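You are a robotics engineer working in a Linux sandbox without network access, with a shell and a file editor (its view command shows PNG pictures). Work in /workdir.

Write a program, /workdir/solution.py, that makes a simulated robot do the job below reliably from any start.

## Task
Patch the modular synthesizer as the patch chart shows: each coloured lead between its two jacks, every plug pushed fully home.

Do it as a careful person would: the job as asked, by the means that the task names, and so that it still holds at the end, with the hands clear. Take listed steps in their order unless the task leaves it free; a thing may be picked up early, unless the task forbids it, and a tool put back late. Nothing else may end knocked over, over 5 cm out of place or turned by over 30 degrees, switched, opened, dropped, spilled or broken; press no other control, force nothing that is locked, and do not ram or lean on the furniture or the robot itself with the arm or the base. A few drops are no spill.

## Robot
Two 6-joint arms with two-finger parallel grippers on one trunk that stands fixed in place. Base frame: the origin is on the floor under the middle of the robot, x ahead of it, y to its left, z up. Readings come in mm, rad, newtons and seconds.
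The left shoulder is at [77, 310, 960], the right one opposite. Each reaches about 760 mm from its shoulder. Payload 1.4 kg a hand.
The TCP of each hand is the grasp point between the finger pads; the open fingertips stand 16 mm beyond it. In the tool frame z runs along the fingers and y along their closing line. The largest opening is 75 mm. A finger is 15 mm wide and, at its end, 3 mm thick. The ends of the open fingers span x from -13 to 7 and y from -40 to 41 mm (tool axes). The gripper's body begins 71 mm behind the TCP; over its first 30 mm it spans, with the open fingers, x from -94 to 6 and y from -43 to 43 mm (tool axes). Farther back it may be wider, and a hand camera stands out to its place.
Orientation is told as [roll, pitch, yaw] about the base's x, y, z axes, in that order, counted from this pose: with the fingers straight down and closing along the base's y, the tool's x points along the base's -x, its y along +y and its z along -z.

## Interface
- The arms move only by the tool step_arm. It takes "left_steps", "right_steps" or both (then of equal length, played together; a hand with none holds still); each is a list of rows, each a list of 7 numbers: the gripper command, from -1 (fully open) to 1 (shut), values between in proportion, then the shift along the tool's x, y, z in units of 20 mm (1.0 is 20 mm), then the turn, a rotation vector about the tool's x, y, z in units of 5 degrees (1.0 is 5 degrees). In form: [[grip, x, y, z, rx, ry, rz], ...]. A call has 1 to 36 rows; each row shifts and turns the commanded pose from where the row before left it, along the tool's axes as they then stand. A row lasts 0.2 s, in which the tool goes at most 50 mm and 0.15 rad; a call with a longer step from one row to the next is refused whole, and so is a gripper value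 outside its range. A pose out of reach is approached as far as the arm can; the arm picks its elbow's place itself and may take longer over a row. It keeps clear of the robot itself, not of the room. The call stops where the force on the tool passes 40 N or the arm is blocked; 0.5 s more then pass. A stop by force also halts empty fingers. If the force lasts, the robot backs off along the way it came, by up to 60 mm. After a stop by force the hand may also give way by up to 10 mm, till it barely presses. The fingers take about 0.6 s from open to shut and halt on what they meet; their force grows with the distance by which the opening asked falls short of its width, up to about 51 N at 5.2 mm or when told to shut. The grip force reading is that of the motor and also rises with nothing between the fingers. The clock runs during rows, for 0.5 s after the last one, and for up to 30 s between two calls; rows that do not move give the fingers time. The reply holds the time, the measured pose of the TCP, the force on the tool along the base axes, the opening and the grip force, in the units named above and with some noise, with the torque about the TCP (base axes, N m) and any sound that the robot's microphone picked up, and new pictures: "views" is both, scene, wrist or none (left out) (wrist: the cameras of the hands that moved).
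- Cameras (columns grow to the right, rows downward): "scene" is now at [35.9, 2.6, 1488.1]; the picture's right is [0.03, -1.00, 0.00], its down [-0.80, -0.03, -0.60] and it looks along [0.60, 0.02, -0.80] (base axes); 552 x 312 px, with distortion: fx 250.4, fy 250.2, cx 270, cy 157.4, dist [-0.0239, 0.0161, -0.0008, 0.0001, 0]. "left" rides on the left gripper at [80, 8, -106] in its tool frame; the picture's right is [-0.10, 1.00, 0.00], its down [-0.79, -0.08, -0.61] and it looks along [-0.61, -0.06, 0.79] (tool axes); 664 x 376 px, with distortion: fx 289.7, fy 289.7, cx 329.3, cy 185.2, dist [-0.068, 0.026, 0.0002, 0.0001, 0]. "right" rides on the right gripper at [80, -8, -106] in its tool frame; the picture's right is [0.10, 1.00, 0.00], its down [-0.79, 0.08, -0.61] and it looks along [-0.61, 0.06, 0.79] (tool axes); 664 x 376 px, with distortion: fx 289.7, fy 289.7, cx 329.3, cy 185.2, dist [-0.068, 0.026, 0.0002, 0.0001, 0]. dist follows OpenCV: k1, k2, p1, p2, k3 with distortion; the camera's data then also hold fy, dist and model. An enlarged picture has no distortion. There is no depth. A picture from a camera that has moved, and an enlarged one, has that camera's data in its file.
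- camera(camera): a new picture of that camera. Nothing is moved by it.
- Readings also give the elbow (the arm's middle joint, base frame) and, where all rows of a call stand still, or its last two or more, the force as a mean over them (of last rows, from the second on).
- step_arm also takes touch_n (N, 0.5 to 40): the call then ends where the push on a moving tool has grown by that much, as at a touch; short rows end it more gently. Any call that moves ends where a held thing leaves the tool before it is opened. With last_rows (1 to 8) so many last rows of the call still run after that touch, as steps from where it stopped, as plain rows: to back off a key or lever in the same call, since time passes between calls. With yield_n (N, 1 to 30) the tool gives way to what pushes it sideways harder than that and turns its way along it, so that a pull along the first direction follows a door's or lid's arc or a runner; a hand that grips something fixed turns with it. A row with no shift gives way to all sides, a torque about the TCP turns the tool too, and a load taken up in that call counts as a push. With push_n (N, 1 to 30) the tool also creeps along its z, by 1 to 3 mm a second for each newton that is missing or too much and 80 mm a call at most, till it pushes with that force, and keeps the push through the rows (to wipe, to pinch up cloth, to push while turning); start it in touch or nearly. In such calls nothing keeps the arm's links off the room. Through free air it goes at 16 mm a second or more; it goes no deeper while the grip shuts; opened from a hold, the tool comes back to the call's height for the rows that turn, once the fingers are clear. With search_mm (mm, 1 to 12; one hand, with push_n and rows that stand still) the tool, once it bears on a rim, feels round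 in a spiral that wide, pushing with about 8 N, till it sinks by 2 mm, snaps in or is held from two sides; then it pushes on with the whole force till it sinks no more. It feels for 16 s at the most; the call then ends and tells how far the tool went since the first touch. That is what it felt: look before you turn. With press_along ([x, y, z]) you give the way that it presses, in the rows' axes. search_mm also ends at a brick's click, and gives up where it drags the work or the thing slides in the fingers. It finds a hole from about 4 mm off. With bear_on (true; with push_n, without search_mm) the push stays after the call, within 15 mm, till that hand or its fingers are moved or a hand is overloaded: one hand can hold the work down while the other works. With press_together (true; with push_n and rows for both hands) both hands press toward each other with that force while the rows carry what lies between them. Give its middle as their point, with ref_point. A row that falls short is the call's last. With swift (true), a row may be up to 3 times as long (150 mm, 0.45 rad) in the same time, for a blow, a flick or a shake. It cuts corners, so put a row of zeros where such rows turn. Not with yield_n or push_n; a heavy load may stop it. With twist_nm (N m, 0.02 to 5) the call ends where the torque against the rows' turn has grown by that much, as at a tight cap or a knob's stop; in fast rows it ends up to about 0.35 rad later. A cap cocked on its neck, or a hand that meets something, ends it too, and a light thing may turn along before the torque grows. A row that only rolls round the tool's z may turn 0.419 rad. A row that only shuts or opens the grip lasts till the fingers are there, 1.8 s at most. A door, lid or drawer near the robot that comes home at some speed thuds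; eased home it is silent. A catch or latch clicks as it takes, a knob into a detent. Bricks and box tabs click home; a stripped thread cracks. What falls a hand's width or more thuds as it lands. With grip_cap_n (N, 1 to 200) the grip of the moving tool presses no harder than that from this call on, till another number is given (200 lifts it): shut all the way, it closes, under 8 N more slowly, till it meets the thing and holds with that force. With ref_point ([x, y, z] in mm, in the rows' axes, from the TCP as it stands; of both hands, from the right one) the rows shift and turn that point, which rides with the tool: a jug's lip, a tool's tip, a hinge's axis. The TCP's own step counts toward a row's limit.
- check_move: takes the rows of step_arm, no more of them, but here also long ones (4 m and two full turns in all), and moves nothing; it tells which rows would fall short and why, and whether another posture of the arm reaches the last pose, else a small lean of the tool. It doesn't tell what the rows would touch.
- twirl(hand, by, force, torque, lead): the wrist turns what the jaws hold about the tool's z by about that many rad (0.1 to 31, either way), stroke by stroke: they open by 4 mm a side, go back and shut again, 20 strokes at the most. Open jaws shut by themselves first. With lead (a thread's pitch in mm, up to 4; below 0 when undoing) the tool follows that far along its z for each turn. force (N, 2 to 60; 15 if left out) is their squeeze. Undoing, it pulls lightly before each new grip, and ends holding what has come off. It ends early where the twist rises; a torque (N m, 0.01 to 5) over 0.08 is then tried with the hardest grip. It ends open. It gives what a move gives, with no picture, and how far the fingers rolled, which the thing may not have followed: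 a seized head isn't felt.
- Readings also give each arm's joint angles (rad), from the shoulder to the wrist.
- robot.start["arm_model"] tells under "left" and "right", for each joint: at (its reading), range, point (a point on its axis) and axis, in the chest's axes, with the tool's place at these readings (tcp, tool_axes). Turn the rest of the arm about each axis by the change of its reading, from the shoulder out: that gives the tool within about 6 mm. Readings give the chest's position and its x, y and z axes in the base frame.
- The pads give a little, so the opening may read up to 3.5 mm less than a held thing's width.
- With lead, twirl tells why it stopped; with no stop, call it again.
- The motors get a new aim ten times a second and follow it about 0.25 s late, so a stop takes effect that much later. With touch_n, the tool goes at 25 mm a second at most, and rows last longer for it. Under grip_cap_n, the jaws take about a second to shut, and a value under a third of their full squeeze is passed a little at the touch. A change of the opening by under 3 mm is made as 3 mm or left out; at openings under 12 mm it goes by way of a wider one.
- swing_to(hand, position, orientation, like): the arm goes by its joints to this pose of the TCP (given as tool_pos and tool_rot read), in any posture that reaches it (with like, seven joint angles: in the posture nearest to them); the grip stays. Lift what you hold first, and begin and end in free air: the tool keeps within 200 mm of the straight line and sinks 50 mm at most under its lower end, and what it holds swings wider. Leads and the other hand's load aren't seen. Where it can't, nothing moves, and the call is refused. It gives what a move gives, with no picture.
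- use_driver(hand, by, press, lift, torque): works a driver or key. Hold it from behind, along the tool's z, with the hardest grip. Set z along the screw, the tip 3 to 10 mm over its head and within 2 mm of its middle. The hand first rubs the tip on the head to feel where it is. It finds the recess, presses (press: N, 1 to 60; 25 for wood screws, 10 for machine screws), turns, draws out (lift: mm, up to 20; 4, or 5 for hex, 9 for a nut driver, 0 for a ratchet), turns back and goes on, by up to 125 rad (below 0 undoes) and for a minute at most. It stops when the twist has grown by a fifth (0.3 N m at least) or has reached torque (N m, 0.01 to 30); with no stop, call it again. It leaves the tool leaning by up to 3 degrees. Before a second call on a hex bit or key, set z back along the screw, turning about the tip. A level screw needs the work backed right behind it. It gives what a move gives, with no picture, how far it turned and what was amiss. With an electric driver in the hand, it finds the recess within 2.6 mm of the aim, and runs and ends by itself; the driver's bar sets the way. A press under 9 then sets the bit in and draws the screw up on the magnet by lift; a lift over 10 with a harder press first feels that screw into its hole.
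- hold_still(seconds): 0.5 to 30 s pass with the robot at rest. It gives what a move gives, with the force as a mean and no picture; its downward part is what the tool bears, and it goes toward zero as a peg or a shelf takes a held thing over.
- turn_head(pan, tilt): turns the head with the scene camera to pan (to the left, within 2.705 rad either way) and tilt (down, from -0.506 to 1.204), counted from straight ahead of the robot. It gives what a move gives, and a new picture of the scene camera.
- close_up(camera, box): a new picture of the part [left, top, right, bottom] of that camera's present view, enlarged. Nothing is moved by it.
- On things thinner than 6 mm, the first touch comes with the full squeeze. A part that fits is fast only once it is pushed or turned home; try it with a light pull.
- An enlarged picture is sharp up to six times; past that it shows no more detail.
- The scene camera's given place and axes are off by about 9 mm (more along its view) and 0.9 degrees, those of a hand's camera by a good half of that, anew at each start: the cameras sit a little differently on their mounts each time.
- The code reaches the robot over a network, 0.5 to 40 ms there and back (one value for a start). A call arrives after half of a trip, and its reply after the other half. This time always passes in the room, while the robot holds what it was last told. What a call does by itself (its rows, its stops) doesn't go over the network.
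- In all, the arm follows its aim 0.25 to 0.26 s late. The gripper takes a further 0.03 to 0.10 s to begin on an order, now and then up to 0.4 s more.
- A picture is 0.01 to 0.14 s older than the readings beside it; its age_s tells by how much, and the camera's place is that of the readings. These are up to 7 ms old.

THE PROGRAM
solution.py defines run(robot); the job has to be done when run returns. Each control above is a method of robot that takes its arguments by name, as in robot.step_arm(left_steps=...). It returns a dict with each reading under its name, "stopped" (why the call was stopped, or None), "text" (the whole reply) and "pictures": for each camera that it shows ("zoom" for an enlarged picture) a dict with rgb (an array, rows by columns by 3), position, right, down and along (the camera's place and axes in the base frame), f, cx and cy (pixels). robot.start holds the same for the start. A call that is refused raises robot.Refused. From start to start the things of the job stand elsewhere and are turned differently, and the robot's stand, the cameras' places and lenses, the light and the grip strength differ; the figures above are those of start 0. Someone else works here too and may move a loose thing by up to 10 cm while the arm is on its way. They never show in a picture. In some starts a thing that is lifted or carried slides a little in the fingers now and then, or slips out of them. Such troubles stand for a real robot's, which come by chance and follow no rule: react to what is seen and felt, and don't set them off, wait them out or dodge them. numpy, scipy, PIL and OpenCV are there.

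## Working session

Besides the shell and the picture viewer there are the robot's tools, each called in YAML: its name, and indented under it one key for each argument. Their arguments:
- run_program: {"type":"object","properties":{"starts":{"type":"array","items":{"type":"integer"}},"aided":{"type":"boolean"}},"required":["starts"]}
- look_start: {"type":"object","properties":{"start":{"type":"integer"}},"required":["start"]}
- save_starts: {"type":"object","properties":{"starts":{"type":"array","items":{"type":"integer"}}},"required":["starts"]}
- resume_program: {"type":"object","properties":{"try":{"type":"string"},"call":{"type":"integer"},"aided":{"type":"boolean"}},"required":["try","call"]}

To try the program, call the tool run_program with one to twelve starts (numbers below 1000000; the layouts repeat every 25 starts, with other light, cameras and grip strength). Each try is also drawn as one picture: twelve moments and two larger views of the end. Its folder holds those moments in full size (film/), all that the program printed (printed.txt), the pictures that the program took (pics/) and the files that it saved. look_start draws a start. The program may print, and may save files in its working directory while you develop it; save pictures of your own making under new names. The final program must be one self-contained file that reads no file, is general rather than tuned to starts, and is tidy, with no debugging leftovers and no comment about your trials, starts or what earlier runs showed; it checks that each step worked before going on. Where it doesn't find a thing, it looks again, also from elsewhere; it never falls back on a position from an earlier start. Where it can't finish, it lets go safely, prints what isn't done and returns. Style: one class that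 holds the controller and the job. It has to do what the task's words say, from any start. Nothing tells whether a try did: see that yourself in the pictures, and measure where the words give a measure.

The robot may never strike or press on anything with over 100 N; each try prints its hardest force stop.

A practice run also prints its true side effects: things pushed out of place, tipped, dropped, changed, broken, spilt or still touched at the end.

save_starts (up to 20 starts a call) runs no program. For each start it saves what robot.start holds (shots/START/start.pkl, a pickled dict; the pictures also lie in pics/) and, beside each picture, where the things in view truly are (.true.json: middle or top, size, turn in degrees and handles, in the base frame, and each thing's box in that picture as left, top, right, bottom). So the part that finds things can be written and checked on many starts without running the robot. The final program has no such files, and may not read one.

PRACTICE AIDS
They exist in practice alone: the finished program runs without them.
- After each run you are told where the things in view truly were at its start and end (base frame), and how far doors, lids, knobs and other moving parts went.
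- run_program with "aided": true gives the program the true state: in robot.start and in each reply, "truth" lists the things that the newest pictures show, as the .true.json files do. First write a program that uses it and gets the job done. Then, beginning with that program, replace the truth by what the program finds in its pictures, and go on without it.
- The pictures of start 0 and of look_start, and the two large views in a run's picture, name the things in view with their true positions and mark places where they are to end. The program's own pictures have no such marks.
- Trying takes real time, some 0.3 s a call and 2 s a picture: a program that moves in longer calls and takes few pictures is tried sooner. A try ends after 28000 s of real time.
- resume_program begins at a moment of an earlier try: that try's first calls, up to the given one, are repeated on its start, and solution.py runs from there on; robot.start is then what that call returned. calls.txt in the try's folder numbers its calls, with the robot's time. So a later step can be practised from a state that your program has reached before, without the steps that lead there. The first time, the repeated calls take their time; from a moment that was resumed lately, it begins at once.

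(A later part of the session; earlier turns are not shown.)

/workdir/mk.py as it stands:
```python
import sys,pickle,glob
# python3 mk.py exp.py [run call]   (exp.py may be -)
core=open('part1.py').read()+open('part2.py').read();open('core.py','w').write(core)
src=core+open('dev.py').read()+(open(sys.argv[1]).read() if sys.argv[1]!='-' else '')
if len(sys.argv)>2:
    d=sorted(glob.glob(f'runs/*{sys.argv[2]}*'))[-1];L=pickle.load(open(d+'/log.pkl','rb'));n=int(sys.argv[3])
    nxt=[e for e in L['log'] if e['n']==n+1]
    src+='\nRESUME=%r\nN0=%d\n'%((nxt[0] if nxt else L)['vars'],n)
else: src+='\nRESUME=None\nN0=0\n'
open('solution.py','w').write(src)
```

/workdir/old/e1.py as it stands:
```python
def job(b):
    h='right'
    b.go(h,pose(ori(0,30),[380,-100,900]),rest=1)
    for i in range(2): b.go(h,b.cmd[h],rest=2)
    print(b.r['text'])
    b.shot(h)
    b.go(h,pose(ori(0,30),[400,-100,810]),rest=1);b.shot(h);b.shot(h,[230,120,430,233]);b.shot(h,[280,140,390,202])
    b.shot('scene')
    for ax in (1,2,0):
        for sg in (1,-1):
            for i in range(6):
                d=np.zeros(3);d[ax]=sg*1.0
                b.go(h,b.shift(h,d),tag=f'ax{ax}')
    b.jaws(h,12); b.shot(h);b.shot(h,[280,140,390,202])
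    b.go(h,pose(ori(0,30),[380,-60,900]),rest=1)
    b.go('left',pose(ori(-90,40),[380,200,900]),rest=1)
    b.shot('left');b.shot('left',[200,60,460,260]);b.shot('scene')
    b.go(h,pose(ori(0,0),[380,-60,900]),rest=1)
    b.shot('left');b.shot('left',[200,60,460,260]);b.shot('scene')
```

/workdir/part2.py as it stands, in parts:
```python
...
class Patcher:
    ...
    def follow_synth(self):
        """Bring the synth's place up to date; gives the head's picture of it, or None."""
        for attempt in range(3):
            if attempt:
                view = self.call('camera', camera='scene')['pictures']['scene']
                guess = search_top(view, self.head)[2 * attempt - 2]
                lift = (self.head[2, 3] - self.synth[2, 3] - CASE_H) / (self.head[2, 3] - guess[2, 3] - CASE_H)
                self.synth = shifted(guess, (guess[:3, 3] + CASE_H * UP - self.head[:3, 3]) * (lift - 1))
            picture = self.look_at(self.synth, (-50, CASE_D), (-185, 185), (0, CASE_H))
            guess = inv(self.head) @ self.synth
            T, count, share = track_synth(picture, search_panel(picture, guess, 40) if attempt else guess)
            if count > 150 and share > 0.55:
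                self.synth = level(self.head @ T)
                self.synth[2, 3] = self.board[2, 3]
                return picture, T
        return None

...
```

```bash
cd /workdir && cat part1.py
```

```text
import itertools
from collections import namedtuple

import cv2
import numpy as np
from scipy.optimize import least_squares
from scipy.spatial.transform import Rotation

SIDE = {'left': 1, 'right': -1}
OTHER = {'left': 'right', 'right': 'left'}
UP = np.array([0.0, 0.0, 1.0])
FINGERS_DOWN = np.diag([-1.0, 1.0, -1.0])
TIP = np.array([1.5, 0.0, 16.0])
HEEL = np.array([7.0, 0.0, 16.0])
MAX_STRETCH, MAX_LAG = 510.0, 205.0
JOINT_STIFFNESS = np.array([72.0, 75, 76, 9.7, 9.5, 10])
JOINT_PLAY = np.array([4.0, 8, 5, 6, 3, 2]) / 1000

PITCH, JACK_Z, CASE_H, CASE_D = 33.0, 30.0, 68.0, 84.0
LIGHT = np.array([1, 1, 0, 0, 0, 1, 1, 0, 0, 0], bool)
JACK_Y = (4.5 - np.arange(10)) * PITCH
BOARD_Z, TABLE_Z = -4.0, -13.0
HUES = {'red': (355, 17, 0.14), 'yellow': (56, 18, 0.22), 'green': (138, 32, 0.07), 'blue': (222, 20, 0.14)}
PLUG_W, PLUG_L, PIN_L, CONE_L, CABLE_L = 12.0, 28.0, 14.0, 9.0, 260.0
PLUG_MIDDLE = np.array([-PLUG_L / 2, 0, 0])


def turn(vector):
    return cv2.Rodrigues(np.array(vector, float))[0]


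def turn_of(R):
    return Rotation.from_matrix(R).as_rotvec()


def pose(R=np.eye(3), p=(0, 0, 0)):
    T = np.eye(4)
    T[:3, :3], T[:3, 3] = R, p
    return T


def inv(T):
    return pose(T[:3, :3].T, -T[:3, :3].T @ T[:3, 3])


def apply(T, points):
    return np.asarray(points, float) @ T[:3, :3].T + T[:3, 3]


def nudge(T, x):
    return T @ pose(turn(x[:3]), x[3:6])


def shifted(T, by):
    return pose(T[:3, :3], T[:3, 3] + by)


def attitude(heading, tilt, roll=0.0):
    """Tool axes: fingers leaning from the vertical toward a heading, then rolled (degrees)."""
    heading, tilt, roll = np.radians([heading, tilt, roll])
    return turn([0, 0, heading]) @ turn([0, -tilt, 0]) @ FINGERS_DOWN @ turn([0, 0, roll])


def heading_of(T):
    return np.degrees(np.arctan2(T[1, 0], T[0, 0]))


def level(T):
    return pose(turn([0, 0, np.radians(heading_of(T))]), T[:3, 3])


def hand_points(width):
    """Points on the gripper's outside, in its own axes; the first eight are on the fingertips' ends and sides."""
    points = [(x, side * (width / 2 + out), 16 - back)
              for back, front, out in ((0, -4, 0), (0, -4, 3), (20, -18, 10), (30, -25, 13), (45, -37, 18), (70, -72, 26))
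              for x in (front, 7) for side in (1, -1)]
    points += itertools.product((-94, -60, -27, 6), (-43, 0, 43), (-62, -90))
    points += [(-44 + 33 * np.cos(a), 33 * np.sin(a), z) for a in np.arange(8) * np.pi / 4 for z in (-120, -200)]
    points += [(88 + x, y, -117 + z) for x, z in ((19, 0), (-19, 0), (0, 19), (0, -19), (-50, 0)) for y in (-22, 22)]
    return np.array(points, float)


def finger_hulls(width):
    points = np.r_[hand_points(width)[:24], [(x, side * width / 2, -54) for x in (-72, 7) for side in (1, -1)]]
    return points[::2], points[1::2]


def box_distance(points, low, high):
    beyond = np.maximum(np.subtract(low, points), points - high)
    return np.linalg.norm(np.maximum(beyond, 0), axis=-1) + np.minimum(beyond.max(-1), 0)


def link_frames(q, side):
    steps = [((0, 0, 0), (0, 0, -side), q[0]), ((20, 0, 0), (0, 1, 0), q[1]),
             ((0, 0, 264), (0, 1, 0), q[2] - np.pi / 2), ((245, 0, 60), (0, 1, 0), q[3]),
             ((74, 0, 0), (0, 0, side), q[4] - np.pi / 2), ((0, 0, 0), (-side, 0, 0), q[5])]
    T, frames, axes = np.eye(4), [], []
    for offset, axis, angle in steps:
        T = T @ pose(turn(np.multiply(axis, angle)), offset)
        frames.append(T)
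        axes.append(T[:3, :3] @ axis)
    return frames, axes


def forward(q, side):
    return link_frames(q, side)[0][5] @ pose([[0, 0, 1], [0, 1, 0], [-1, 0, 0]], (166.3, 0, -44.4))


def gravity_torques(q, side):
    frames, axes = link_frames(q, side)
    masses = [(1, 1.5, (0, 0, 132)), (2, 1.0, (122, 0, 30)), (3, 0.8, (60, 0, 20)), (5, 0.9, (76, 0, 0))]
    torque = np.zeros(6)
    for link, mass, centre in masses:
        centre = apply(frames[link], centre)
        for j in range(link + 1):
            arm = centre - frames[j][:3, 3]
            torque[j] += mass * 9.81e-3 * (axes[j][1] * arm[0] - axes[j][0] * arm[1])
    return torque


def inverse(T, side):
    """Joint angles and shoulder-to-wrist distance for one or many tool poses in the arm's frame."""
    R = T[..., :3, :3]
    w = T[..., :3, 3] + R @ np.array([-44.4, 0, -166.3])
    a = np.arctan2(w[..., 1], w[..., 0])
    c, s, z = np.cos(a), np.sin(a), R[..., 2]
    pitch = np.arctan2(-z[..., 2], z[..., 0] * c + z[..., 1] * s)
    r = np.hypot(w[..., 0], w[..., 1]) - 20 - 74 * np.cos(pitch)
    h = w[..., 2] + 74 * np.sin(pitch)
    stretch, upper, fore = np.hypot(r, h), 264, np.hypot(245, 60)
    bend = np.arccos(np.clip((np.minimum(stretch, 514) ** 2 - upper ** 2 - fore ** 2) / (2 * upper * fore), -1, 1))
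    q1 = np.arctan2(r, h) - np.arctan2(fore * np.sin(bend), upper + fore * np.cos(bend))
    q2 = bend + np.arctan2(60, 245)
    q4 = np.pi / 2 + side * np.arcsin(np.clip(z[..., 1] * c - z[..., 0] * s, -1, 1))
    x0 = -np.stack([c * np.sin(pitch), s * np.sin(pitch), np.cos(pitch)], -1)
    q5 = -side * np.arctan2((np.cross(x0, R[..., 0]) * z).sum(-1), (x0 * R[..., 0]).sum(-1))
    return np.stack([-side * a, q1, q2, pitch + np.pi / 2 - q1 - q2, q4, q5], -1), stretch


def camera_pose(picture):
    axes = np.array([picture['right'], picture['down'], picture['along']]).T
    return pose(Rotation.from_matrix(axes).as_matrix(), picture['position'])


def project(picture, P):
    """Pixels of points given in the camera's frame."""
    P = np.asarray(P, float)
    z = np.maximum(P[..., 2], 1e-3)
    x, y = P[..., 0] / z, P[..., 1] / z
    if 'dist' in picture:
        k1, k2, p1, p2, k3 = picture['dist']
        r2 = np.minimum(x * x + y * y, 4.0)
        g = 1 + r2 * (k1 + r2 * (k2 + r2 * k3))
        x, y = x * g + 2 * p1 * x * y + p2 * (r2 + 2 * x * x), y * g + p1 * (r2 + 2 * y * y) + 2 * p2 * x * y
    return np.stack([x * picture['f'] + picture['cx'], y * picture.get('fy', picture['f']) + picture['cy']], -1)


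def sample(image, uv, fill=np.nan):
    uv = np.clip(uv, -1e4, 1e4).astype(np.float32)
    out = cv2.remap(image, uv.reshape(-1, uv.shape[-2], 2), None, cv2.INTER_LINEAR,
                    borderMode=cv2.BORDER_CONSTANT, borderValue=(fill,) * 4)
    return out.reshape(uv.shape[:-1] + image.shape[2:])


def brightness(picture):
    if 'grey' not in picture:
        picture['grey'] = cv2.GaussianBlur(np.log(picture['rgb'].astype(np.float32).mean(2) + 20), (0, 0), 0.8)
    return picture['grey']


def synth_edges():
    """Rows of point, tangent, way to the brighter side, and whether that side is known."""
    rows = []
    for i in np.flatnonzero(LIGHT[:-1] != LIGHT[1:]):
        y, bright = JACK_Y[i] - PITCH / 2, 1 if LIGHT[i] else -1
        rows += [(0, y, z, 0, 0, 1, 0, bright, 0, 1) for z in np.arange(4, 66, 3)]
        rows += [(x, y, CASE_H, 1, 0, 0, 0, bright, 0, 1) for x in np.arange(4, 82, 4)]
    for y, light in zip(JACK_Y, LIGHT):
        for a in np.linspace(0, 2 * np.pi, 8 if light else 16, endpoint=False):
            c, s = np.cos(a), np.sin(a)
            if light:
                rows.append((-0.6, y + 2.2 * c, JACK_Z + 2.2 * s, 0, -s, c, 0, c, s, 1))
            else:
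                rows.append((0, y + 7.75 * c, JACK_Z + 7.75 * s, 0, -s, c, 0, -c, -s, 1))
        for d in (-11, 0, 11):
            rows.append((0, y + d, CASE_H, 0, 1, 0, 0, 0, 1, 0))
            if light:
                rows.append((CASE_D, y + d, CASE_H, 0, 1, 0, -1, 0, 0, 0))
    return np.array(rows, float)


SYNTH_EDGES = synth_edges()


def find_edges(picture, image, T, edges, reach, least):
    """Look across each model edge for the nearest strong step in the image."""
    uv, ahead, aside = (project(picture, apply(T, edges[:, :3] + 0.2 * d)) for d in (0, edges[:, 3:6], edges[:, 6:9]))
    normal = (ahead - uv)[:, ::-1] * [1, -1]
    normal /= np.linalg.norm(normal, axis=1)[:, None] + 1e-9
    normal *= np.where((normal * (aside - uv)).sum(1) < 0, -1, 1)[:, None]
    k = np.arange(-np.ceil(reach) - 1, np.ceil(reach) + 1.1, 0.5)
    line = uv[:, None] + k[:, None] * normal[:, None]
    profile = sum(sample(image, line + d * normal[:, None, ::-1] * [1, -1]) for d in (-1, 0, 1)) / 3
    slope, k = np.nan_to_num(profile[:, 4:] - profile[:, :-4]), k[3:-3]
    slope = np.where(edges[:, 9:] > 0, slope, np.abs(slope))
    before, here, after = slope[:, :-2], slope[:, 1:-1], slope[:, 2:]
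    peaks = np.where((here >= before) & (here > after), here, 0)
    best = np.arange(len(edges)), (peaks * np.exp(-0.5 * (k / reach) ** 2)).argmax(1)
    offset = k[best[1]] + 0.25 * (before - after)[best] / np.minimum((before - 2 * here + after)[best], -1e-6)
    return peaks[best] > least, normal, uv + offset[:, None] * normal


def track_synth(picture, T, reaches=(5, 3, 2, 1.2, 1)):
    """Refine the synth's pose in the camera; also gives how many edge points agree, and their share."""
    leads = (np.max([tinted(picture, colour) for colour in HUES], 0) > 0.9).astype(np.float32)
    hidden = cv2.dilate(cv2.erode(leads, np.ones((3, 3))), np.ones((7, 7))) + picture.get('fingers', 0)
    start, eye, edges = T, inv(T)[:3, 3], SYNTH_EDGES
    if eye[2] < CASE_H + 12:
        edges = edges[edges[:, 0] < 1]
    if eye[0] > -15:
        edges = edges[edges[:, 2] >= CASE_H]
    for reach in reaches:
        shown = sample(hidden, project(picture, apply(T, edges[:, :3])), 1) < 0.1
        if shown.sum() < 30:
            return T, 0, 0.0
        scale = picture['f'] / np.median(apply(T, edges[shown, :3])[:, 2])
        seen, normal, found = find_edges(picture, brightness(picture), T, edges, max(reach * scale, 2), 0.05)
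        seen &= shown

        def misfit(x):
            return ((project(picture, apply(nudge(T, x), edges[seen, :3])) - found[seen]) * normal[seen]).sum(1)

        def cost(x):
            D = inv(start) @ nudge(T, x)
            return np.r_[misfit(x) / max(0.3, 0.25 * reach * scale), turn_of(D[:3, :3]) / 0.03, D[:3, 3] / 10]

        x = least_squares(cost, np.zeros(6), loss='cauchy', x_scale=[0.005] * 3 + [1] * 3, ftol=1e-5).x
        agree = int((np.abs(misfit(x)) < max(0.7, 0.3 * scale)).sum())
        T = nudge(T, x)
    return T, agree, agree / shown.sum()


def detail(image, size):
    return image - 0.7 * cv2.GaussianBlur(image, (0, 0), size)


def search_panel(picture, T, span=70):
    """Slide the front panel's pattern over the picture to get the synth's rough pose in the camera."""
    def grid(margin):
        y, z = np.meshgrid(164 + margin - np.arange(0, 330 + 2 * margin, 2),
                           CASE_H - 1 + margin - np.arange(0, CASE_H + 2 * margin, 2))
        return np.stack([0 * y, y, z], -1)

    _, y, z = np.moveaxis(grid(0), -1, 0)
    module = ((165 - y) // PITCH).astype(int)
    radius = np.hypot(y - JACK_Y[module], z - JACK_Z)
    pattern = np.select([radius < 2.4, radius < 7.75, LIGHT[module], z > 43], [0, 1, 0.85, 0.25], 0)
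    pattern = detail(cv2.GaussianBlur(pattern.astype(np.float32), (0, 0), 0.75), 6)
    image = cv2.GaussianBlur(brightness(picture), (0, 0), picture['f'] / max(T[2, 3], 100))
    points, best = grid(span), (-1, T)
    for roll in np.linspace(-0.15, 0.15, 7):
        for yaw in (-0.1, 0, 0.1):
            for depth in (-36, -24, -12, 0, 12, 24, 36):
                U = nudge(T, [roll, 0, yaw, depth, 0, 0])
                flat = sample(image, project(picture, apply(U, points)), float(image.mean()))
                _, score, _, (a, b) = cv2.minMaxLoc(cv2.matchTemplate(detail(flat, 6), pattern, cv2.TM_CCOEFF_NORMED))
                if score > best[0]:
                    best = score, nudge(U, [0, 0, 0, 0, span - 2 * a, span - 2 * b])
    return best[1]


def search_top(picture, camera):
    """Places in the room, best first, where the picture shows the pattern of the synth's top."""
    y, x = np.meshgrid(163.5 - np.arange(0, 330, 3), CASE_D - 1.5 - np.arange(0, CASE_D, 3))
    module = ((165 - y) // PITCH).astype(int)
    knob = np.hypot(y - JACK_Y[module], x - 65) < 8
    pattern = cv2.GaussianBlur(np.where(knob, 1 - LIGHT[module], LIGHT[module]).astype(np.float32), (0, 0), 1)
    y, x = np.meshgrid(598.5 - np.arange(0, 1200, 3), 758.5 - np.arange(0, 510, 3))
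    image, found = brightness(picture), []
    for height in (710, 750, 790):
        for yaw in np.radians(np.arange(-30, 31, 3)):
            U = pose(turn([0, 0, yaw]), (0, 0, height))
            points = apply(inv(camera) @ U, np.stack([x, y, 0 * x + CASE_H], -1))
            flat = sample(image, project(picture, points), float(image.mean()))
            _, score, _, (a, b) = cv2.minMaxLoc(cv2.matchTemplate(flat, pattern, cv2.TM_CCOEFF_NORMED))
            found.append((score, U @ pose(p=(760 - 3 * b - CASE_D, 600 - 3 * a - 165, 0))))
    return [T for _, T in sorted(found, key=lambda item: -item[0])]


def find_fingertip(picture, expected):
    """Pixel of the dark, pointed fingertip near a point given in the camera's frame."""
    image, mm = brightness(picture), picture['f'] / expected[2]
    u, v = project(picture, expected)
    half = int(9 * mm)
    a, b = np.meshgrid(*[np.arange(-half, half + 1) / mm] * 2)
    inside = (b > 0) & (np.abs(a) < 1.2 + 0.15 * b)
    outside = (b < 0) | (np.abs(a) > 2.5 + 0.7 * b)
    near = np.hypot(a, b) < 9
    kernel = (outside & near) / (outside & near).sum() - (inside & near) / (inside & near).sum()
    score = cv2.filter2D(image, -1, kernel.astype(np.float32), borderType=cv2.BORDER_REPLICATE)
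    columns, rows = np.meshgrid(np.arange(image.shape[1]), np.arange(image.shape[0]))
    _, contrast, _, (u, v) = cv2.minMaxLoc(np.where(np.hypot(columns - u, rows - v) < 20 * mm, score, 0))
    window = np.hypot(columns - u, rows - v) < 5 * mm
    dark = window & (image < np.mean(np.percentile(image[window], [8, 70])))
    if contrast < 0.15 or not dark.any():
        return None
    top = np.percentile(rows[dark], 1)
    return np.array([columns[dark & (rows < top + 0.8 * mm)].mean(), top])


def tinted(picture, colour):
    """How surely each pixel has a lead's colour, after balancing on the picture's grey parts."""
    if 'hsv' not in picture:
        rgb = cv2.GaussianBlur(picture['rgb'].astype(np.float32), (0, 0), 0.6)
        lit = rgb[::3, ::3].reshape(-1, 3)
        lit = np.r_[lit[(lit.max(1) > 50) & (lit.max(1) < 240)], np.ones((1, 3), np.float32)]
        tint = lit / lit.mean(1, keepdims=True)
        white = np.median(tint, 0)
        for _ in range(2):
            spread = np.abs(tint - white).max(1)
            white = np.median(tint[spread <= np.median(spread)], 0)
        unclipped = np.clip((255 - rgb.max(2, keepdims=True)) / 25, 0, 1)
        picture['hsv'] = cv2.split(cv2.cvtColor(rgb / (1 + (white - 1) * unclipped), cv2.COLOR_RGB2HSV))
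    if colour not in picture:
        hue, saturation, value = picture['hsv']
        middle, width, palest = HUES[colour]
        vivid = np.clip((saturation * value / (value + 15) - palest) / 0.15, 0, 1)
        picture[colour] = vivid * np.clip((width - np.abs((hue - middle + 180) % 360 - 180)) / 6 + 0.5, 0, 1)
    return picture[colour]


def read_chart(picture):
    """The two jacks of each colour, from the chart's row of dots; None where that row isn't made out."""
    dots, ring = [], np.array([(np.cos(a), np.sin(a)) for a in np.arange(24) * np.pi / 12])
    for colour in HUES:
        image, found = tinted(picture, colour), []
        depth = cv2.GaussianBlur(cv2.distanceTransform((image > 0.5).astype(np.uint8), cv2.DIST_L2, 5), (0, 0), 1.2)
        while len(found) < 7 and depth.max() > 1.8:
            _, radius, _, middle = cv2.minMaxLoc(depth)
            cv2.circle(depth, middle, int(2 * radius) + 2, 0, -1)
            if sample(image, middle + (1.4 * radius + 2) * ring, 1).mean() < 0.25:
                found.append((*middle, colour))
        dots += found
    dots.sort()
    uv, grey = np.array([dot[:2] for dot in dots], float), brightness(picture)
    best, chart = 0.8, None
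    for first, last in itertools.combinations(range(len(dots)), 2):
        along = uv[last] - uv[first]
        length = np.linalg.norm(along)
        if length < 80:
            continue
        along /= length
        row = [i for i in range(first, last + 1) if abs((uv[i] - uv[first]) @ [-along[1], along[0]]) < length / 70]
        if sorted(dots[i][2] for i in row) != sorted(2 * list(HUES)):
            continue
        gaps = np.diff(uv[row] @ along)
        steps = gaps / np.median(gaps)
        if np.abs(steps - steps.round()).max() > 0.25 or steps.min() < 0.5:
            continue
        slots = np.r_[0, np.cumsum(steps.round())].astype(int)
        for shift in range(len(LIGHT) - slots[-1]):
            curve = np.polyfit(slots + shift, uv[row], 2)
            beside = np.arange(len(LIGHT))[:, None] + [-0.36, 0.36]
            shade = sample(grey, np.stack([np.polyval(c, beside) for c in curve.T], -1), 0).mean(1)
            match = np.corrcoef(shade, LIGHT)[0, 1]
            if match > best:
                best, chart = match, {c: [int(s + shift) for i, s in zip(row, slots) if dots[i][2] == c] for c in HUES}
    return chart


def plug_surface():
    """Points on a plug's rounded body: the origin is the pin's foot, and x runs along the pin."""
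    radius = 1.6
    a, b = np.meshgrid(*[np.linspace(0, np.pi / 2, 4)] * 2)
    corner = radius * np.stack([np.cos(a) * np.cos(b), np.sin(a) * np.cos(b), np.sin(b)], -1).reshape(-1, 3)
    corner += np.array([PLUG_L, PLUG_W, PLUG_W]) / 2 - radius
    return np.concatenate([corner * signs for signs in itertools.product((1, -1), repeat=3)]) + PLUG_MIDDLE


PLUG_SURFACE = plug_surface()
PLUG_TAIL = np.array([(x, r * np.cos(a), r * np.sin(a)) for x, r in ((-PLUG_L, 4.5), (-PLUG_L - CONE_L - 4, 2.0))
                      for a in np.arange(12) * np.pi / 6])


def flatten(picture, image, camera, middle, half):
    """The image as it falls on the level plane through a point, at 1 mm a pixel; rows run along y."""
    x, y = np.meshgrid(*[np.arange(-size, size + 1.0) for size in half])
    return sample(image, project(picture, apply(inv(camera), np.stack([x, y, 0 * x], -1) + middle)), 0)


def plug_pattern(eye, heading):
    """Weights that add up to one over a plug's outline on the plane of its axis, and to minus one round it."""
    mask = np.zeros((101, 101), np.uint8)
    for part in (PLUG_TAIL, PLUG_SURFACE):
        points = (part - PLUG_MIDDLE) @ turn([0, 0, heading]).T
        points = (eye + (points - eye) * eye[2] / (eye[2] - points[:, 2:]))[:, :2]
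        cv2.fillConvexPoly(mask, cv2.convexHull(np.int32((points + 50) * 8)), 1, shift=3)
    x, y = np.meshgrid(*[np.arange(-50, 51)] * 2)
    along, across = x * np.cos(heading) + y * np.sin(heading), y * np.cos(heading) - x * np.sin(heading)
    away = cv2.distanceTransform(1 - mask, cv2.DIST_L2, 3)
    inside = mask > 0
    around = ((away > 0.5) & (away < 4) & (along > -PLUG_L / 2 - CONE_L)) * 1.0
    around += (away > 2) & (away < 10) & (along > 0) & (np.abs(across) < 8)
    return (inside / inside.sum() - around / around.sum()).astype(np.float32)


def find_plugs(picture, image, camera, middle, half, headings=np.radians(np.arange(-180, 180, 6))):
    """Scores and poses of the plugs that lie with their axis in the level plane through a point, best first."""
    flat = flatten(picture, image, camera, middle, np.add(half, 50))
    thick = cv2.morphologyEx(cv2.morphologyEx(flat, cv2.MORPH_CLOSE, np.ones((3, 3))), cv2.MORPH_OPEN,
                             cv2.getStructuringElement(cv2.MORPH_ELLIPSE, (11, 11)))
    flat = 0.6 * thick + 0.4 * flat
    scores = np.array([cv2.matchTemplate(flat, plug_pattern(camera[:3, 3] - middle, heading), cv2.TM_CCORR)
                       for heading in headings])
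    best, found = scores.max(0), []
    while best.max() > 0.3 and len(found) < 3:
        _, score, _, (a, b) = cv2.minMaxLoc(best)
        R = turn([0, 0, headings[scores[:, b, a].argmax()]])
        found.append((score, pose(R, middle + np.array([a - half[0], b - half[1], 0]) + R[:, 0] * PLUG_L / 2)))
        x, y = np.meshgrid(np.arange(best.shape[1]) - a, np.arange(best.shape[0]) - b)
        best[(np.abs(x * R[0, 0] + y * R[1, 0] + 8) < 36) & (np.abs(x * R[0, 1] + y * R[1, 1]) < 11)] = 0
    return found


def trace_cable(picture, image, camera, plug, height):
    """Points, 5 mm apart, along the cable that leaves a plug, as far as it shows on the plane at that height."""
    eye, point = camera[:3, 3], apply(plug, [-PLUG_L - CONE_L, 0, 0])
    point = eye + (point - eye) * (eye[2] - height) / (eye[2] - point[2])
    heading, path, doubt = np.arctan2(-plug[1, 0], -plug[0, 0]), [], 0
    bends = np.radians(np.arange(-36, 37, 4))
    while len(path) < 52 and doubt < 3:
        ways = np.stack([np.cos(heading + bends), np.sin(heading + bends), 0 * bends], -1)[:, None]
        ahead, aside = point + ways * np.arange(3, 13)[:, None], ways[..., [1, 0, 2]] * [-1, 1, 0]
        shade = {d: sample(image, project(picture, apply(inv(camera), ahead + d * aside)), 0).mean(1)
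                 for d in (-4, -1, 0, 1, 4)}
        line = (shade[-1] + shade[0] + shade[1]) / 3
        i = (line - 0.25 * (shade[-4] + shade[4]) - 0.25 * bends ** 2).argmax()
        doubt = doubt + 1 if line[i] < 0.25 else 0
        heading, point = heading + bends[i], point + 5 * ways[i, 0]
        path.append(point)
    return np.array(path[:len(path) - doubt]).reshape(-1, 3)


def with_glare(picture, image, size):
    """Count white glare as colour where colour borders on it from two sides."""
    glare = np.clip((picture['rgb'].min(2).astype(np.float32) - 190) / 25, 0, 1)
    return np.maximum(image, glare * cv2.morphologyEx(np.clip(2 * image, 0, 1), cv2.MORPH_CLOSE, np.ones((size, size))))


def fit_plug(picture, colour, start, spread, reaches=(3, 2, 1, 0.6, 0.6)):
    """Fit a plug's outline near a pose in the camera; gives its pose and the share of the outline that agrees."""
    T, scale = start, picture['f'] / start[2, 3]
    image = with_glare(picture, tinted(picture, colour), int(16 * scale))
    hidden = picture.get('fingers', 0 * image)
    rgb = cv2.GaussianBlur(picture['rgb'].astype(np.float32), (0, 0), 0.7)
    for reach in reaches:
        corners = project(picture, apply(T, PLUG_SURFACE))
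        hull = cv2.convexHull(corners.astype(np.float32), returnPoints=False).ravel()
        hull = np.r_[hull, hull[0]]
        way = np.r_[0, np.cumsum(np.linalg.norm(np.diff(corners[hull], axis=0), axis=1))]
        points = np.stack([np.interp(np.linspace(0, way[-1], 90), way, c) for c in PLUG_SURFACE[hull].T], -1)
        uv = project(picture, apply(T, points))
        normal = np.gradient(uv, axis=0)[:, ::-1] * [1, -1]
        normal *= np.sign((normal * (uv - uv.mean(0))).sum()) / np.linalg.norm(normal, axis=1)[:, None]
        span = max(reach * scale, 2.5)
        k = np.arange(-np.ceil(span) - 4, np.ceil(span) + 4.1, 0.5)
        line = uv[:, None] + k[:, None] * normal[:, None]
        shade, share = sample(rgb, line, 0), sample(image, line, 0)
        step = np.linalg.norm(shade[:, 8:-4] - shade[:, 4:-8], axis=2)
        leaves = np.clip(share[:, :-12] - share[:, 12:], 0, 1)
        before, here, after, k = step[:, :-2], step[:, 1:-1], step[:, 2:], k[7:-7]
        peaks = np.where((here >= before) & (here > after), np.sqrt(here) * leaves[:, 1:-1], 0)
        best = np.arange(len(uv)), (peaks * np.exp(-0.5 * (k / span) ** 2)).argmax(1)
        offset = k[best[1]] + 0.25 * (before - after)[best] / np.minimum((before - 2 * here + after)[best], -1e-6)
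        shown = sample(hidden, uv, 1) < 0.5
        seen, found = shown & (peaks[best] > 1.5), uv + offset[:, None] * normal

        def misfit(x):
            return ((project(picture, apply(nudge(T, x), points[seen])) - found[seen]) * normal[seen]).sum(1) / scale

        def cost(x):
            D = pose(p=-PLUG_MIDDLE) @ inv(start) @ nudge(T, x) @ pose(p=PLUG_MIDDLE)
            bounded = 2 * np.arcsinh(misfit(x) / (0.25 * reach)) / (1 + np.abs(misfit(x)) / reach) ** 0.5
            return np.r_[bounded / 4, np.r_[turn_of(D[:3, :3]), D[:3, 3]] / spread]

        x = least_squares(cost, np.zeros(6), x_scale=[0.03] * 3 + [1] * 3, ftol=1e-5).x
        agree = (np.abs(misfit(x)) < max(0.3, 0.7 / scale)).sum() / max(shown.sum(), 50)
        T = nudge(T, x)
    return T, agree


def match_plug(picture, colour, start, spread, changes):
    """The best of the fits that begin from several guesses: turns about the plug's middle, and shifts."""
    middle, best = pose(p=PLUG_MIDDLE), (start, 0)
    for change in changes:
        fit = fit_plug(picture, colour, nudge(start @ middle, change) @ inv(middle), spread)
        if fit[1] > best[1] + 0.05:
            best = fit
        if best[1] > 0.7:
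            break
    return best
```

```bash
cd /workdir && cat dev.py && cat /tmp/t.py /tmp/g.py /tmp/i.py; cat an.py sh.py
```

```text
import pickle, time, traceback
SKIP=('robot','state','views','overview')
def dump(p): return pickle.dumps({k:v for k,v in p.__dict__.items() if k not in SKIP and not callable(v)})
class Stop(Exception): pass
class Logged:
    def __init__(s,robot): s._r=robot;s.start=robot.start;s.Refused=robot.Refused;s.log=[];s.p=None;s.tag='';s.truth=None
    def __getattr__(s,name):
        def f(**kw):
            v=dump(s.p)
            r=getattr(s._r,name)(**kw)
            st=r if 'left_tool_pos' in r else s.p.state
            e=dict(n=N0+len(s.log)+1,name=name,kw=kw,tag=s.tag,text=r['text'],stopped=r['stopped'],truth=r.get('truth'),state={k:v for k,v in st.items() if k not in('pictures','truth','arm_model')},vars=v)
            if r.get('pictures'):
                e['pictures']={c:{**{k:v for k,v in p.items() if k not in('rgb',)},'png':cv2.imencode('.png',p['rgb'])[1]} for c,p in r['pictures'].items()}
            if r.get('truth'): s.truth=r['truth'];true_synth(s.p)
            s.log.append(e)
            if name=='step_arm':
                for l in r['text'].split('\n'):
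                    if not l.startswith(('left_','right_','chest','head','time','truth','left joints','right joints','stops so far')) and l.strip(): print('    >',e['n'],l[:200])
                if r['stopped']: print('    STOPPED',e['n'],r['stopped'])
            return r
        return f
def now(p): return f"[{N0+len(p.robot.log)} t{p.state['time']:.0f}]"
def things(p):
    t=p.robot.truth
    return [] if not t else t['things'] if isinstance(t,dict) else t
TS=[None]
def true_synth(p):
    for sy in things(p):
        if sy['name']=='modular synthesizer':
            R=turn([0,0,np.radians(sy['yaw']+90)]);S=pose(R,np.array(sy['centre'])+R@[-42,0,0]);S[2,3]=753;TS[0]=S
    return TS[0]
def true_near(p,c):
    S=true_synth(p)
    if S is None: return ''
    pl=[(apply(inv(S),a['centre']),a) for a in things(p) if a['name']=='patch plug']
    if not pl: return ''
    m,a=min(pl,key=lambda x:np.linalg.norm(x[0]-c))
    return f" TRUE {m.round(1)} hd{a['yaw']%180-90:.0f} tilt{a['tilt']} err {(c-m).round(1)}"
def fmt(p,T,S=None):
    D=inv(p.synth if S is None else S)@T;c=apply(D,[-11.5,0,0])
    return f"{c.round(1)} hd{heading_of(D):.0f} pitch{-np.degrees(np.arcsin(D[2,0])):.1f}"+true_near(p,c)
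def tip(p,h):
    T=inv(p.synth)@p.true_pose(h);C=inv(p.synth)@p.aim(h)
    return f"{h[0]} tip{apply(T,TIP).round(1)} lag{(T[:3,3]-C[:3,3]).round(1)} w{p.width(h)}"
def hook(name,before=None,after=None):
    f=getattr(Patcher,name)
    def g(p,*a,**k):
        old=p.robot.tag;p.robot.tag=name
        if before: before(p,*a,**k)
        t=time.process_time();r=f(p,*a,**k);p.robot.tag=old
        if after: after(p,r,*a,**k)
        return r
    setattr(Patcher,name,g)
LAST={}
def a_survey(p,r):
    S=true_synth(p)
    print(now(p),'SURVEY',r,'synth',(inv(p.board)@p.synth)[:2,3],round(heading_of(inv(p.board)@p.synth),1),'true',None if S is None else (S[:2,3],round(heading_of(S),1)))
    for j,g in p.gaps.items(): print('    jack',j,'gap',round(g,1),j in p.seated,true_near(p,np.array([-g-11.5,JACK_Y[j],30])))
    for c,l in p.loose.items():
        for T in l:
            if c not in LAST or min(np.linalg.norm(T-U) for U in LAST[c]+[T*9])>4: print('    ',c,fmt(p,T))
        LAST[c]=l
def b_step(p):
    if STOP(p): raise Stop()
def a_held(p,r,h,c):
    if r is None: print(now(p),'  held None',p.width(h));return
    D=pose(attitude(0,30))@pose(p=-TIP)@r
    print(now(p),'  held foot',D[:3,3].round(1),'rot',np.degrees(turn_of(D[:3,:3])).round(1));LAST['H']=r
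def a_synth(p,r,h,g=None):
    if r is not None: LAST['S']=r;D=inv(p.synth)@r
    x=''
    if r is not None and LAST.get('in')=='start_plug' and 'H' in LAST: P=p.true_pose(h)@LAST['H'];x=f"pin {apply(inv(r)@P,[PIN_L,0,0]).round(1)} "+fmt(p,P,r)
    print(now(p),'  synth by',h,None if r is None else f"{D[:3,3].round(1)} {np.degrees(turn_of(D[:3,:3])).round(1)}",x)
def a_ease(p,r,targets,*a,**k):
    print(now(p),'   ease',' | '.join(tip(p,h)+f" miss{p.miss(h,T).round(1)}" for h,T in targets.items()))
def enter(n):
    def b(p,*a):
        LAST['in']=n;a=[y for x in a for y in ([x.pose,x.width,x.lead,x.turned] if isinstance(x,Pinch) else [x])];print(now(p),n.upper(),*[x if not isinstance(x,np.ndarray) else apply(inv(p.synth)@x,TIP).round(0).tolist()+np.degrees([np.arctan2(-x[0,1],x[1,1]),np.arccos(-x[2,2])]).round(0).tolist() for x in a])
    return b
for n in ('lay_lead','take_plug','start_plug','seat'): hook(n,enter(n),lambda p,r,*a:print(now(p),' ->',r))
hook('plan_spot',None,lambda p,r,*a:print(now(p),'  spot',r))
hook('survey',None,a_survey);hook('next_step',b_step)
hook('sight_plug',None,lambda p,r,h,c,g:print(now(p),'  plug',None if r is None else fmt(p,r)+f' guess off {(r-g)[:3,3].round(1)}'))
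hook('sight_cable',None,lambda p,r,*a:print(now(p),'  cable',r));hook('sight_held',None,a_held);hook('sight_synth',None,a_synth);hook('ease',None,a_ease);hook('stroke',None,lambda p,r,h,w,f,g:print(now(p),'   stroke',f,round(g,1),r,' | '.join(tip(p,x)+str(p.state[x+'_ft_force']) for x in (h,OTHER[h]))))
hook('press_pin',None,lambda p,r,h,w,a,f:print(now(p),'   press',f));hook('carry_plug',None,lambda p,r,*a:print(now(p),'   carry',r))
hook('jaws',None,lambda p,r,h,w,**k:print(now(p),'   jaws',w,tip(p,h)))
hook('find_fingertips',None,lambda p,r,h:print(now(p),'fingertips',h,r))
hook('measure_arms',None,lambda p,r:print(now(p),'ARMS',r,p.chart,p.synth[:3,3],[np.degrees(p.errors[h][:6]) for h in SIDE]))
def STOP(p): return False
def job(p):
    if RESUME is None: p.run()
    else: p.patch()
def run(robot):
    np.set_printoptions(suppress=True,linewidth=200,precision=2)
    r=Logged(robot)
    if RESUME is None: p=r.p=Patcher(r)
    else:
        p=Patcher.__new__(Patcher);p.__dict__.update(pickle.loads(RESUME));p.robot=r;p.state=robot.start
        r.p=p;p.views={c:r.camera(camera=c)['pictures'][c] for c in ('scene','left','right')}
    try: job(p)
    except Stop: print('stopped early')
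    except Exception: traceback.print_exc(file=__import__('sys').stdout)
    finally:
        pickle.dump(dict(start=robot.start,log=r.log,vars=dump(p)),open('log.pkl','wb'))
import sys,re,glob
for d in sorted(glob.glob('/workdir/runs/'+sys.argv[1]+'*')):
    print('==',d);out=[]
    for l in open(d+'/printed.txt'):
        l=l.rstrip()
        m=re.match(r'\[(\d+) t(\d+)\] +(.*)',l)
        if m:
            n,t,x=m.groups()
            if re.match('LAY_LEAD|TAKE_PLUG|SEAT',x): out.append(f'\n{n} t{t} {x[:75]}')
            elif x.startswith('START_PLUG'): out.append(' START '+x.split()[-1])
            elif x.startswith('held None'): out.append(' heldNone')
            elif x.startswith('held'): out.append(' h')
            elif x.startswith('ease'): out.append('.')
            elif x.startswith('stroke'): out.append(' S%s/%s'%(x.split()[1][:2],x.split()[2]))
            elif 'None' in x and not x.startswith('->'): out.append(' '+x[:22]+'!')
            elif x.startswith('->') and 'None' not in x: out.append(' '+x[:8])
            elif x.startswith('PUT'): out.append(' PUT')
            elif x.startswith('SURVEY False'): out.append(' SURVEYFAIL')
        elif l.startswith('    >'): out.append(' <'+re.sub(r'stopped in row|the commanded.*|the arm was|\(hand on.*|\(the read.*','',l[6:])[:60]+'>')
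        elif not l.startswith('    '): out.append('\n'+l[:200])
    print(''.join(out))
exec(open('/workdir/an.py').read())
ims=[]
for d in sorted(glob.glob('runs/'+sys.argv[1]+'*')):
    L=load(d);es=[e for e in L['log'] if 'pictures' in e]
    z=[e for e in es if e['tag']=='survey' and e['name']=='close_up']
    ims+=[bgr(pic(z[-2]),d),bgr(pic(z[-1]),z[-1]['n'])]
mont(ims,'/tmp/m.png',2,1.2)
import sys,re,glob
for d in sorted(glob.glob('/workdir/runs/'+sys.argv[1]+'*')):
    print('==',d);L=open(d+'/printed.txt').read().split('\n');on=False;last=held=None
    def out(res):
        if last: print(res,held,'|',last)
    for l in L:
        m=re.match(r'\[(\d+) t(\d+)\] +(.*)',l)
        if not m: continue
        n,t,x=m.groups();x=re.sub(r' +',' ',x).replace('[ ','[')
        if x.startswith('START_PLUG'): on=True;last=None;print(' ',x)
        elif on and x.startswith('held'): out('miss ');held=x[10:];last=None
        elif on and x.startswith('synth by'):
            last=n+' '+re.sub(r'\] \[.*?\] hd','] hd',x[x.find('pin'):x.find(' err')]) if 'pin' in x else None
        elif on and x.startswith('->'): out(x[3:8].ljust(5));on=False
import pickle,glob,sys,time
exec(open('/workdir/core.py').read())
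from mont import mont
np.set_printoptions(suppress=True,linewidth=200,precision=2)
def load(d):
    if not d.startswith('runs'): d=sorted(glob.glob(f'/workdir/runs/*{d}*'))[-1]
    return pickle.load(open(d+'/log.pkl','rb'))
def pic(e):
    p=dict(list(e['pictures'].values())[0]);p['rgb']=cv2.imdecode(p['png'],1);return p
def ctl(L,e):
    p=Patcher.__new__(Patcher);p.__dict__.update(pickle.loads(e['vars']));p.state=e['state'];p.views=dict(L['start'].get('pictures',{}));return p
def bgr(p,label=None):
    im=p['rgb'][...,::-1].copy()
    if label: cv2.putText(im,str(label),(4,14),0,.5,(0,255,255),1)
    return im
def dots(im,uv,col=(0,255,0),r=1):
    for u in np.reshape(uv,(-1,2)):
        if np.abs(u).max()<1e4: cv2.circle(im,(int(round(u[0])),int(round(u[1]))),r,col,-1)
    return im
def sheet(L,ns=None,cols=3,scale=1,flip=True):
    ims=[]
    for e in L['log']:
        if 'pictures' in e and (ns is None or e['n'] in ns):
            p=pic(e)
            if flip and e['kw'].get('camera') in('left','right'): p['rgb']=p['rgb'][::-1,::-1]
            ims.append(bgr(p,f"{e['n']} {e['tag']}"))
    mont(ims,'/tmp/m.png',cols,scale)
exec(open('an.py').read())
# python3 sh.py run cols scale [ns...]
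L=load(sys.argv[1]);ns=[int(a) for a in sys.argv[4:]] or None
sheet(L,ns,int(sys.argv[2]),float(sys.argv[3]))
```

```bash
cd /workdir && sed -i 's/if count > 150 and share > 0.55:/if count > 165 and share > 0.7:/' part2.py && python3 mk.py e1.py && tail -5 solution.py
```

```text
        pickle.dump(dict(start=robot.start,log=r.log,vars=dump(p)),open('log.pkl','wb'))
def STOP(p): return p.state['time']>560

RESUME=None
N0=0
```

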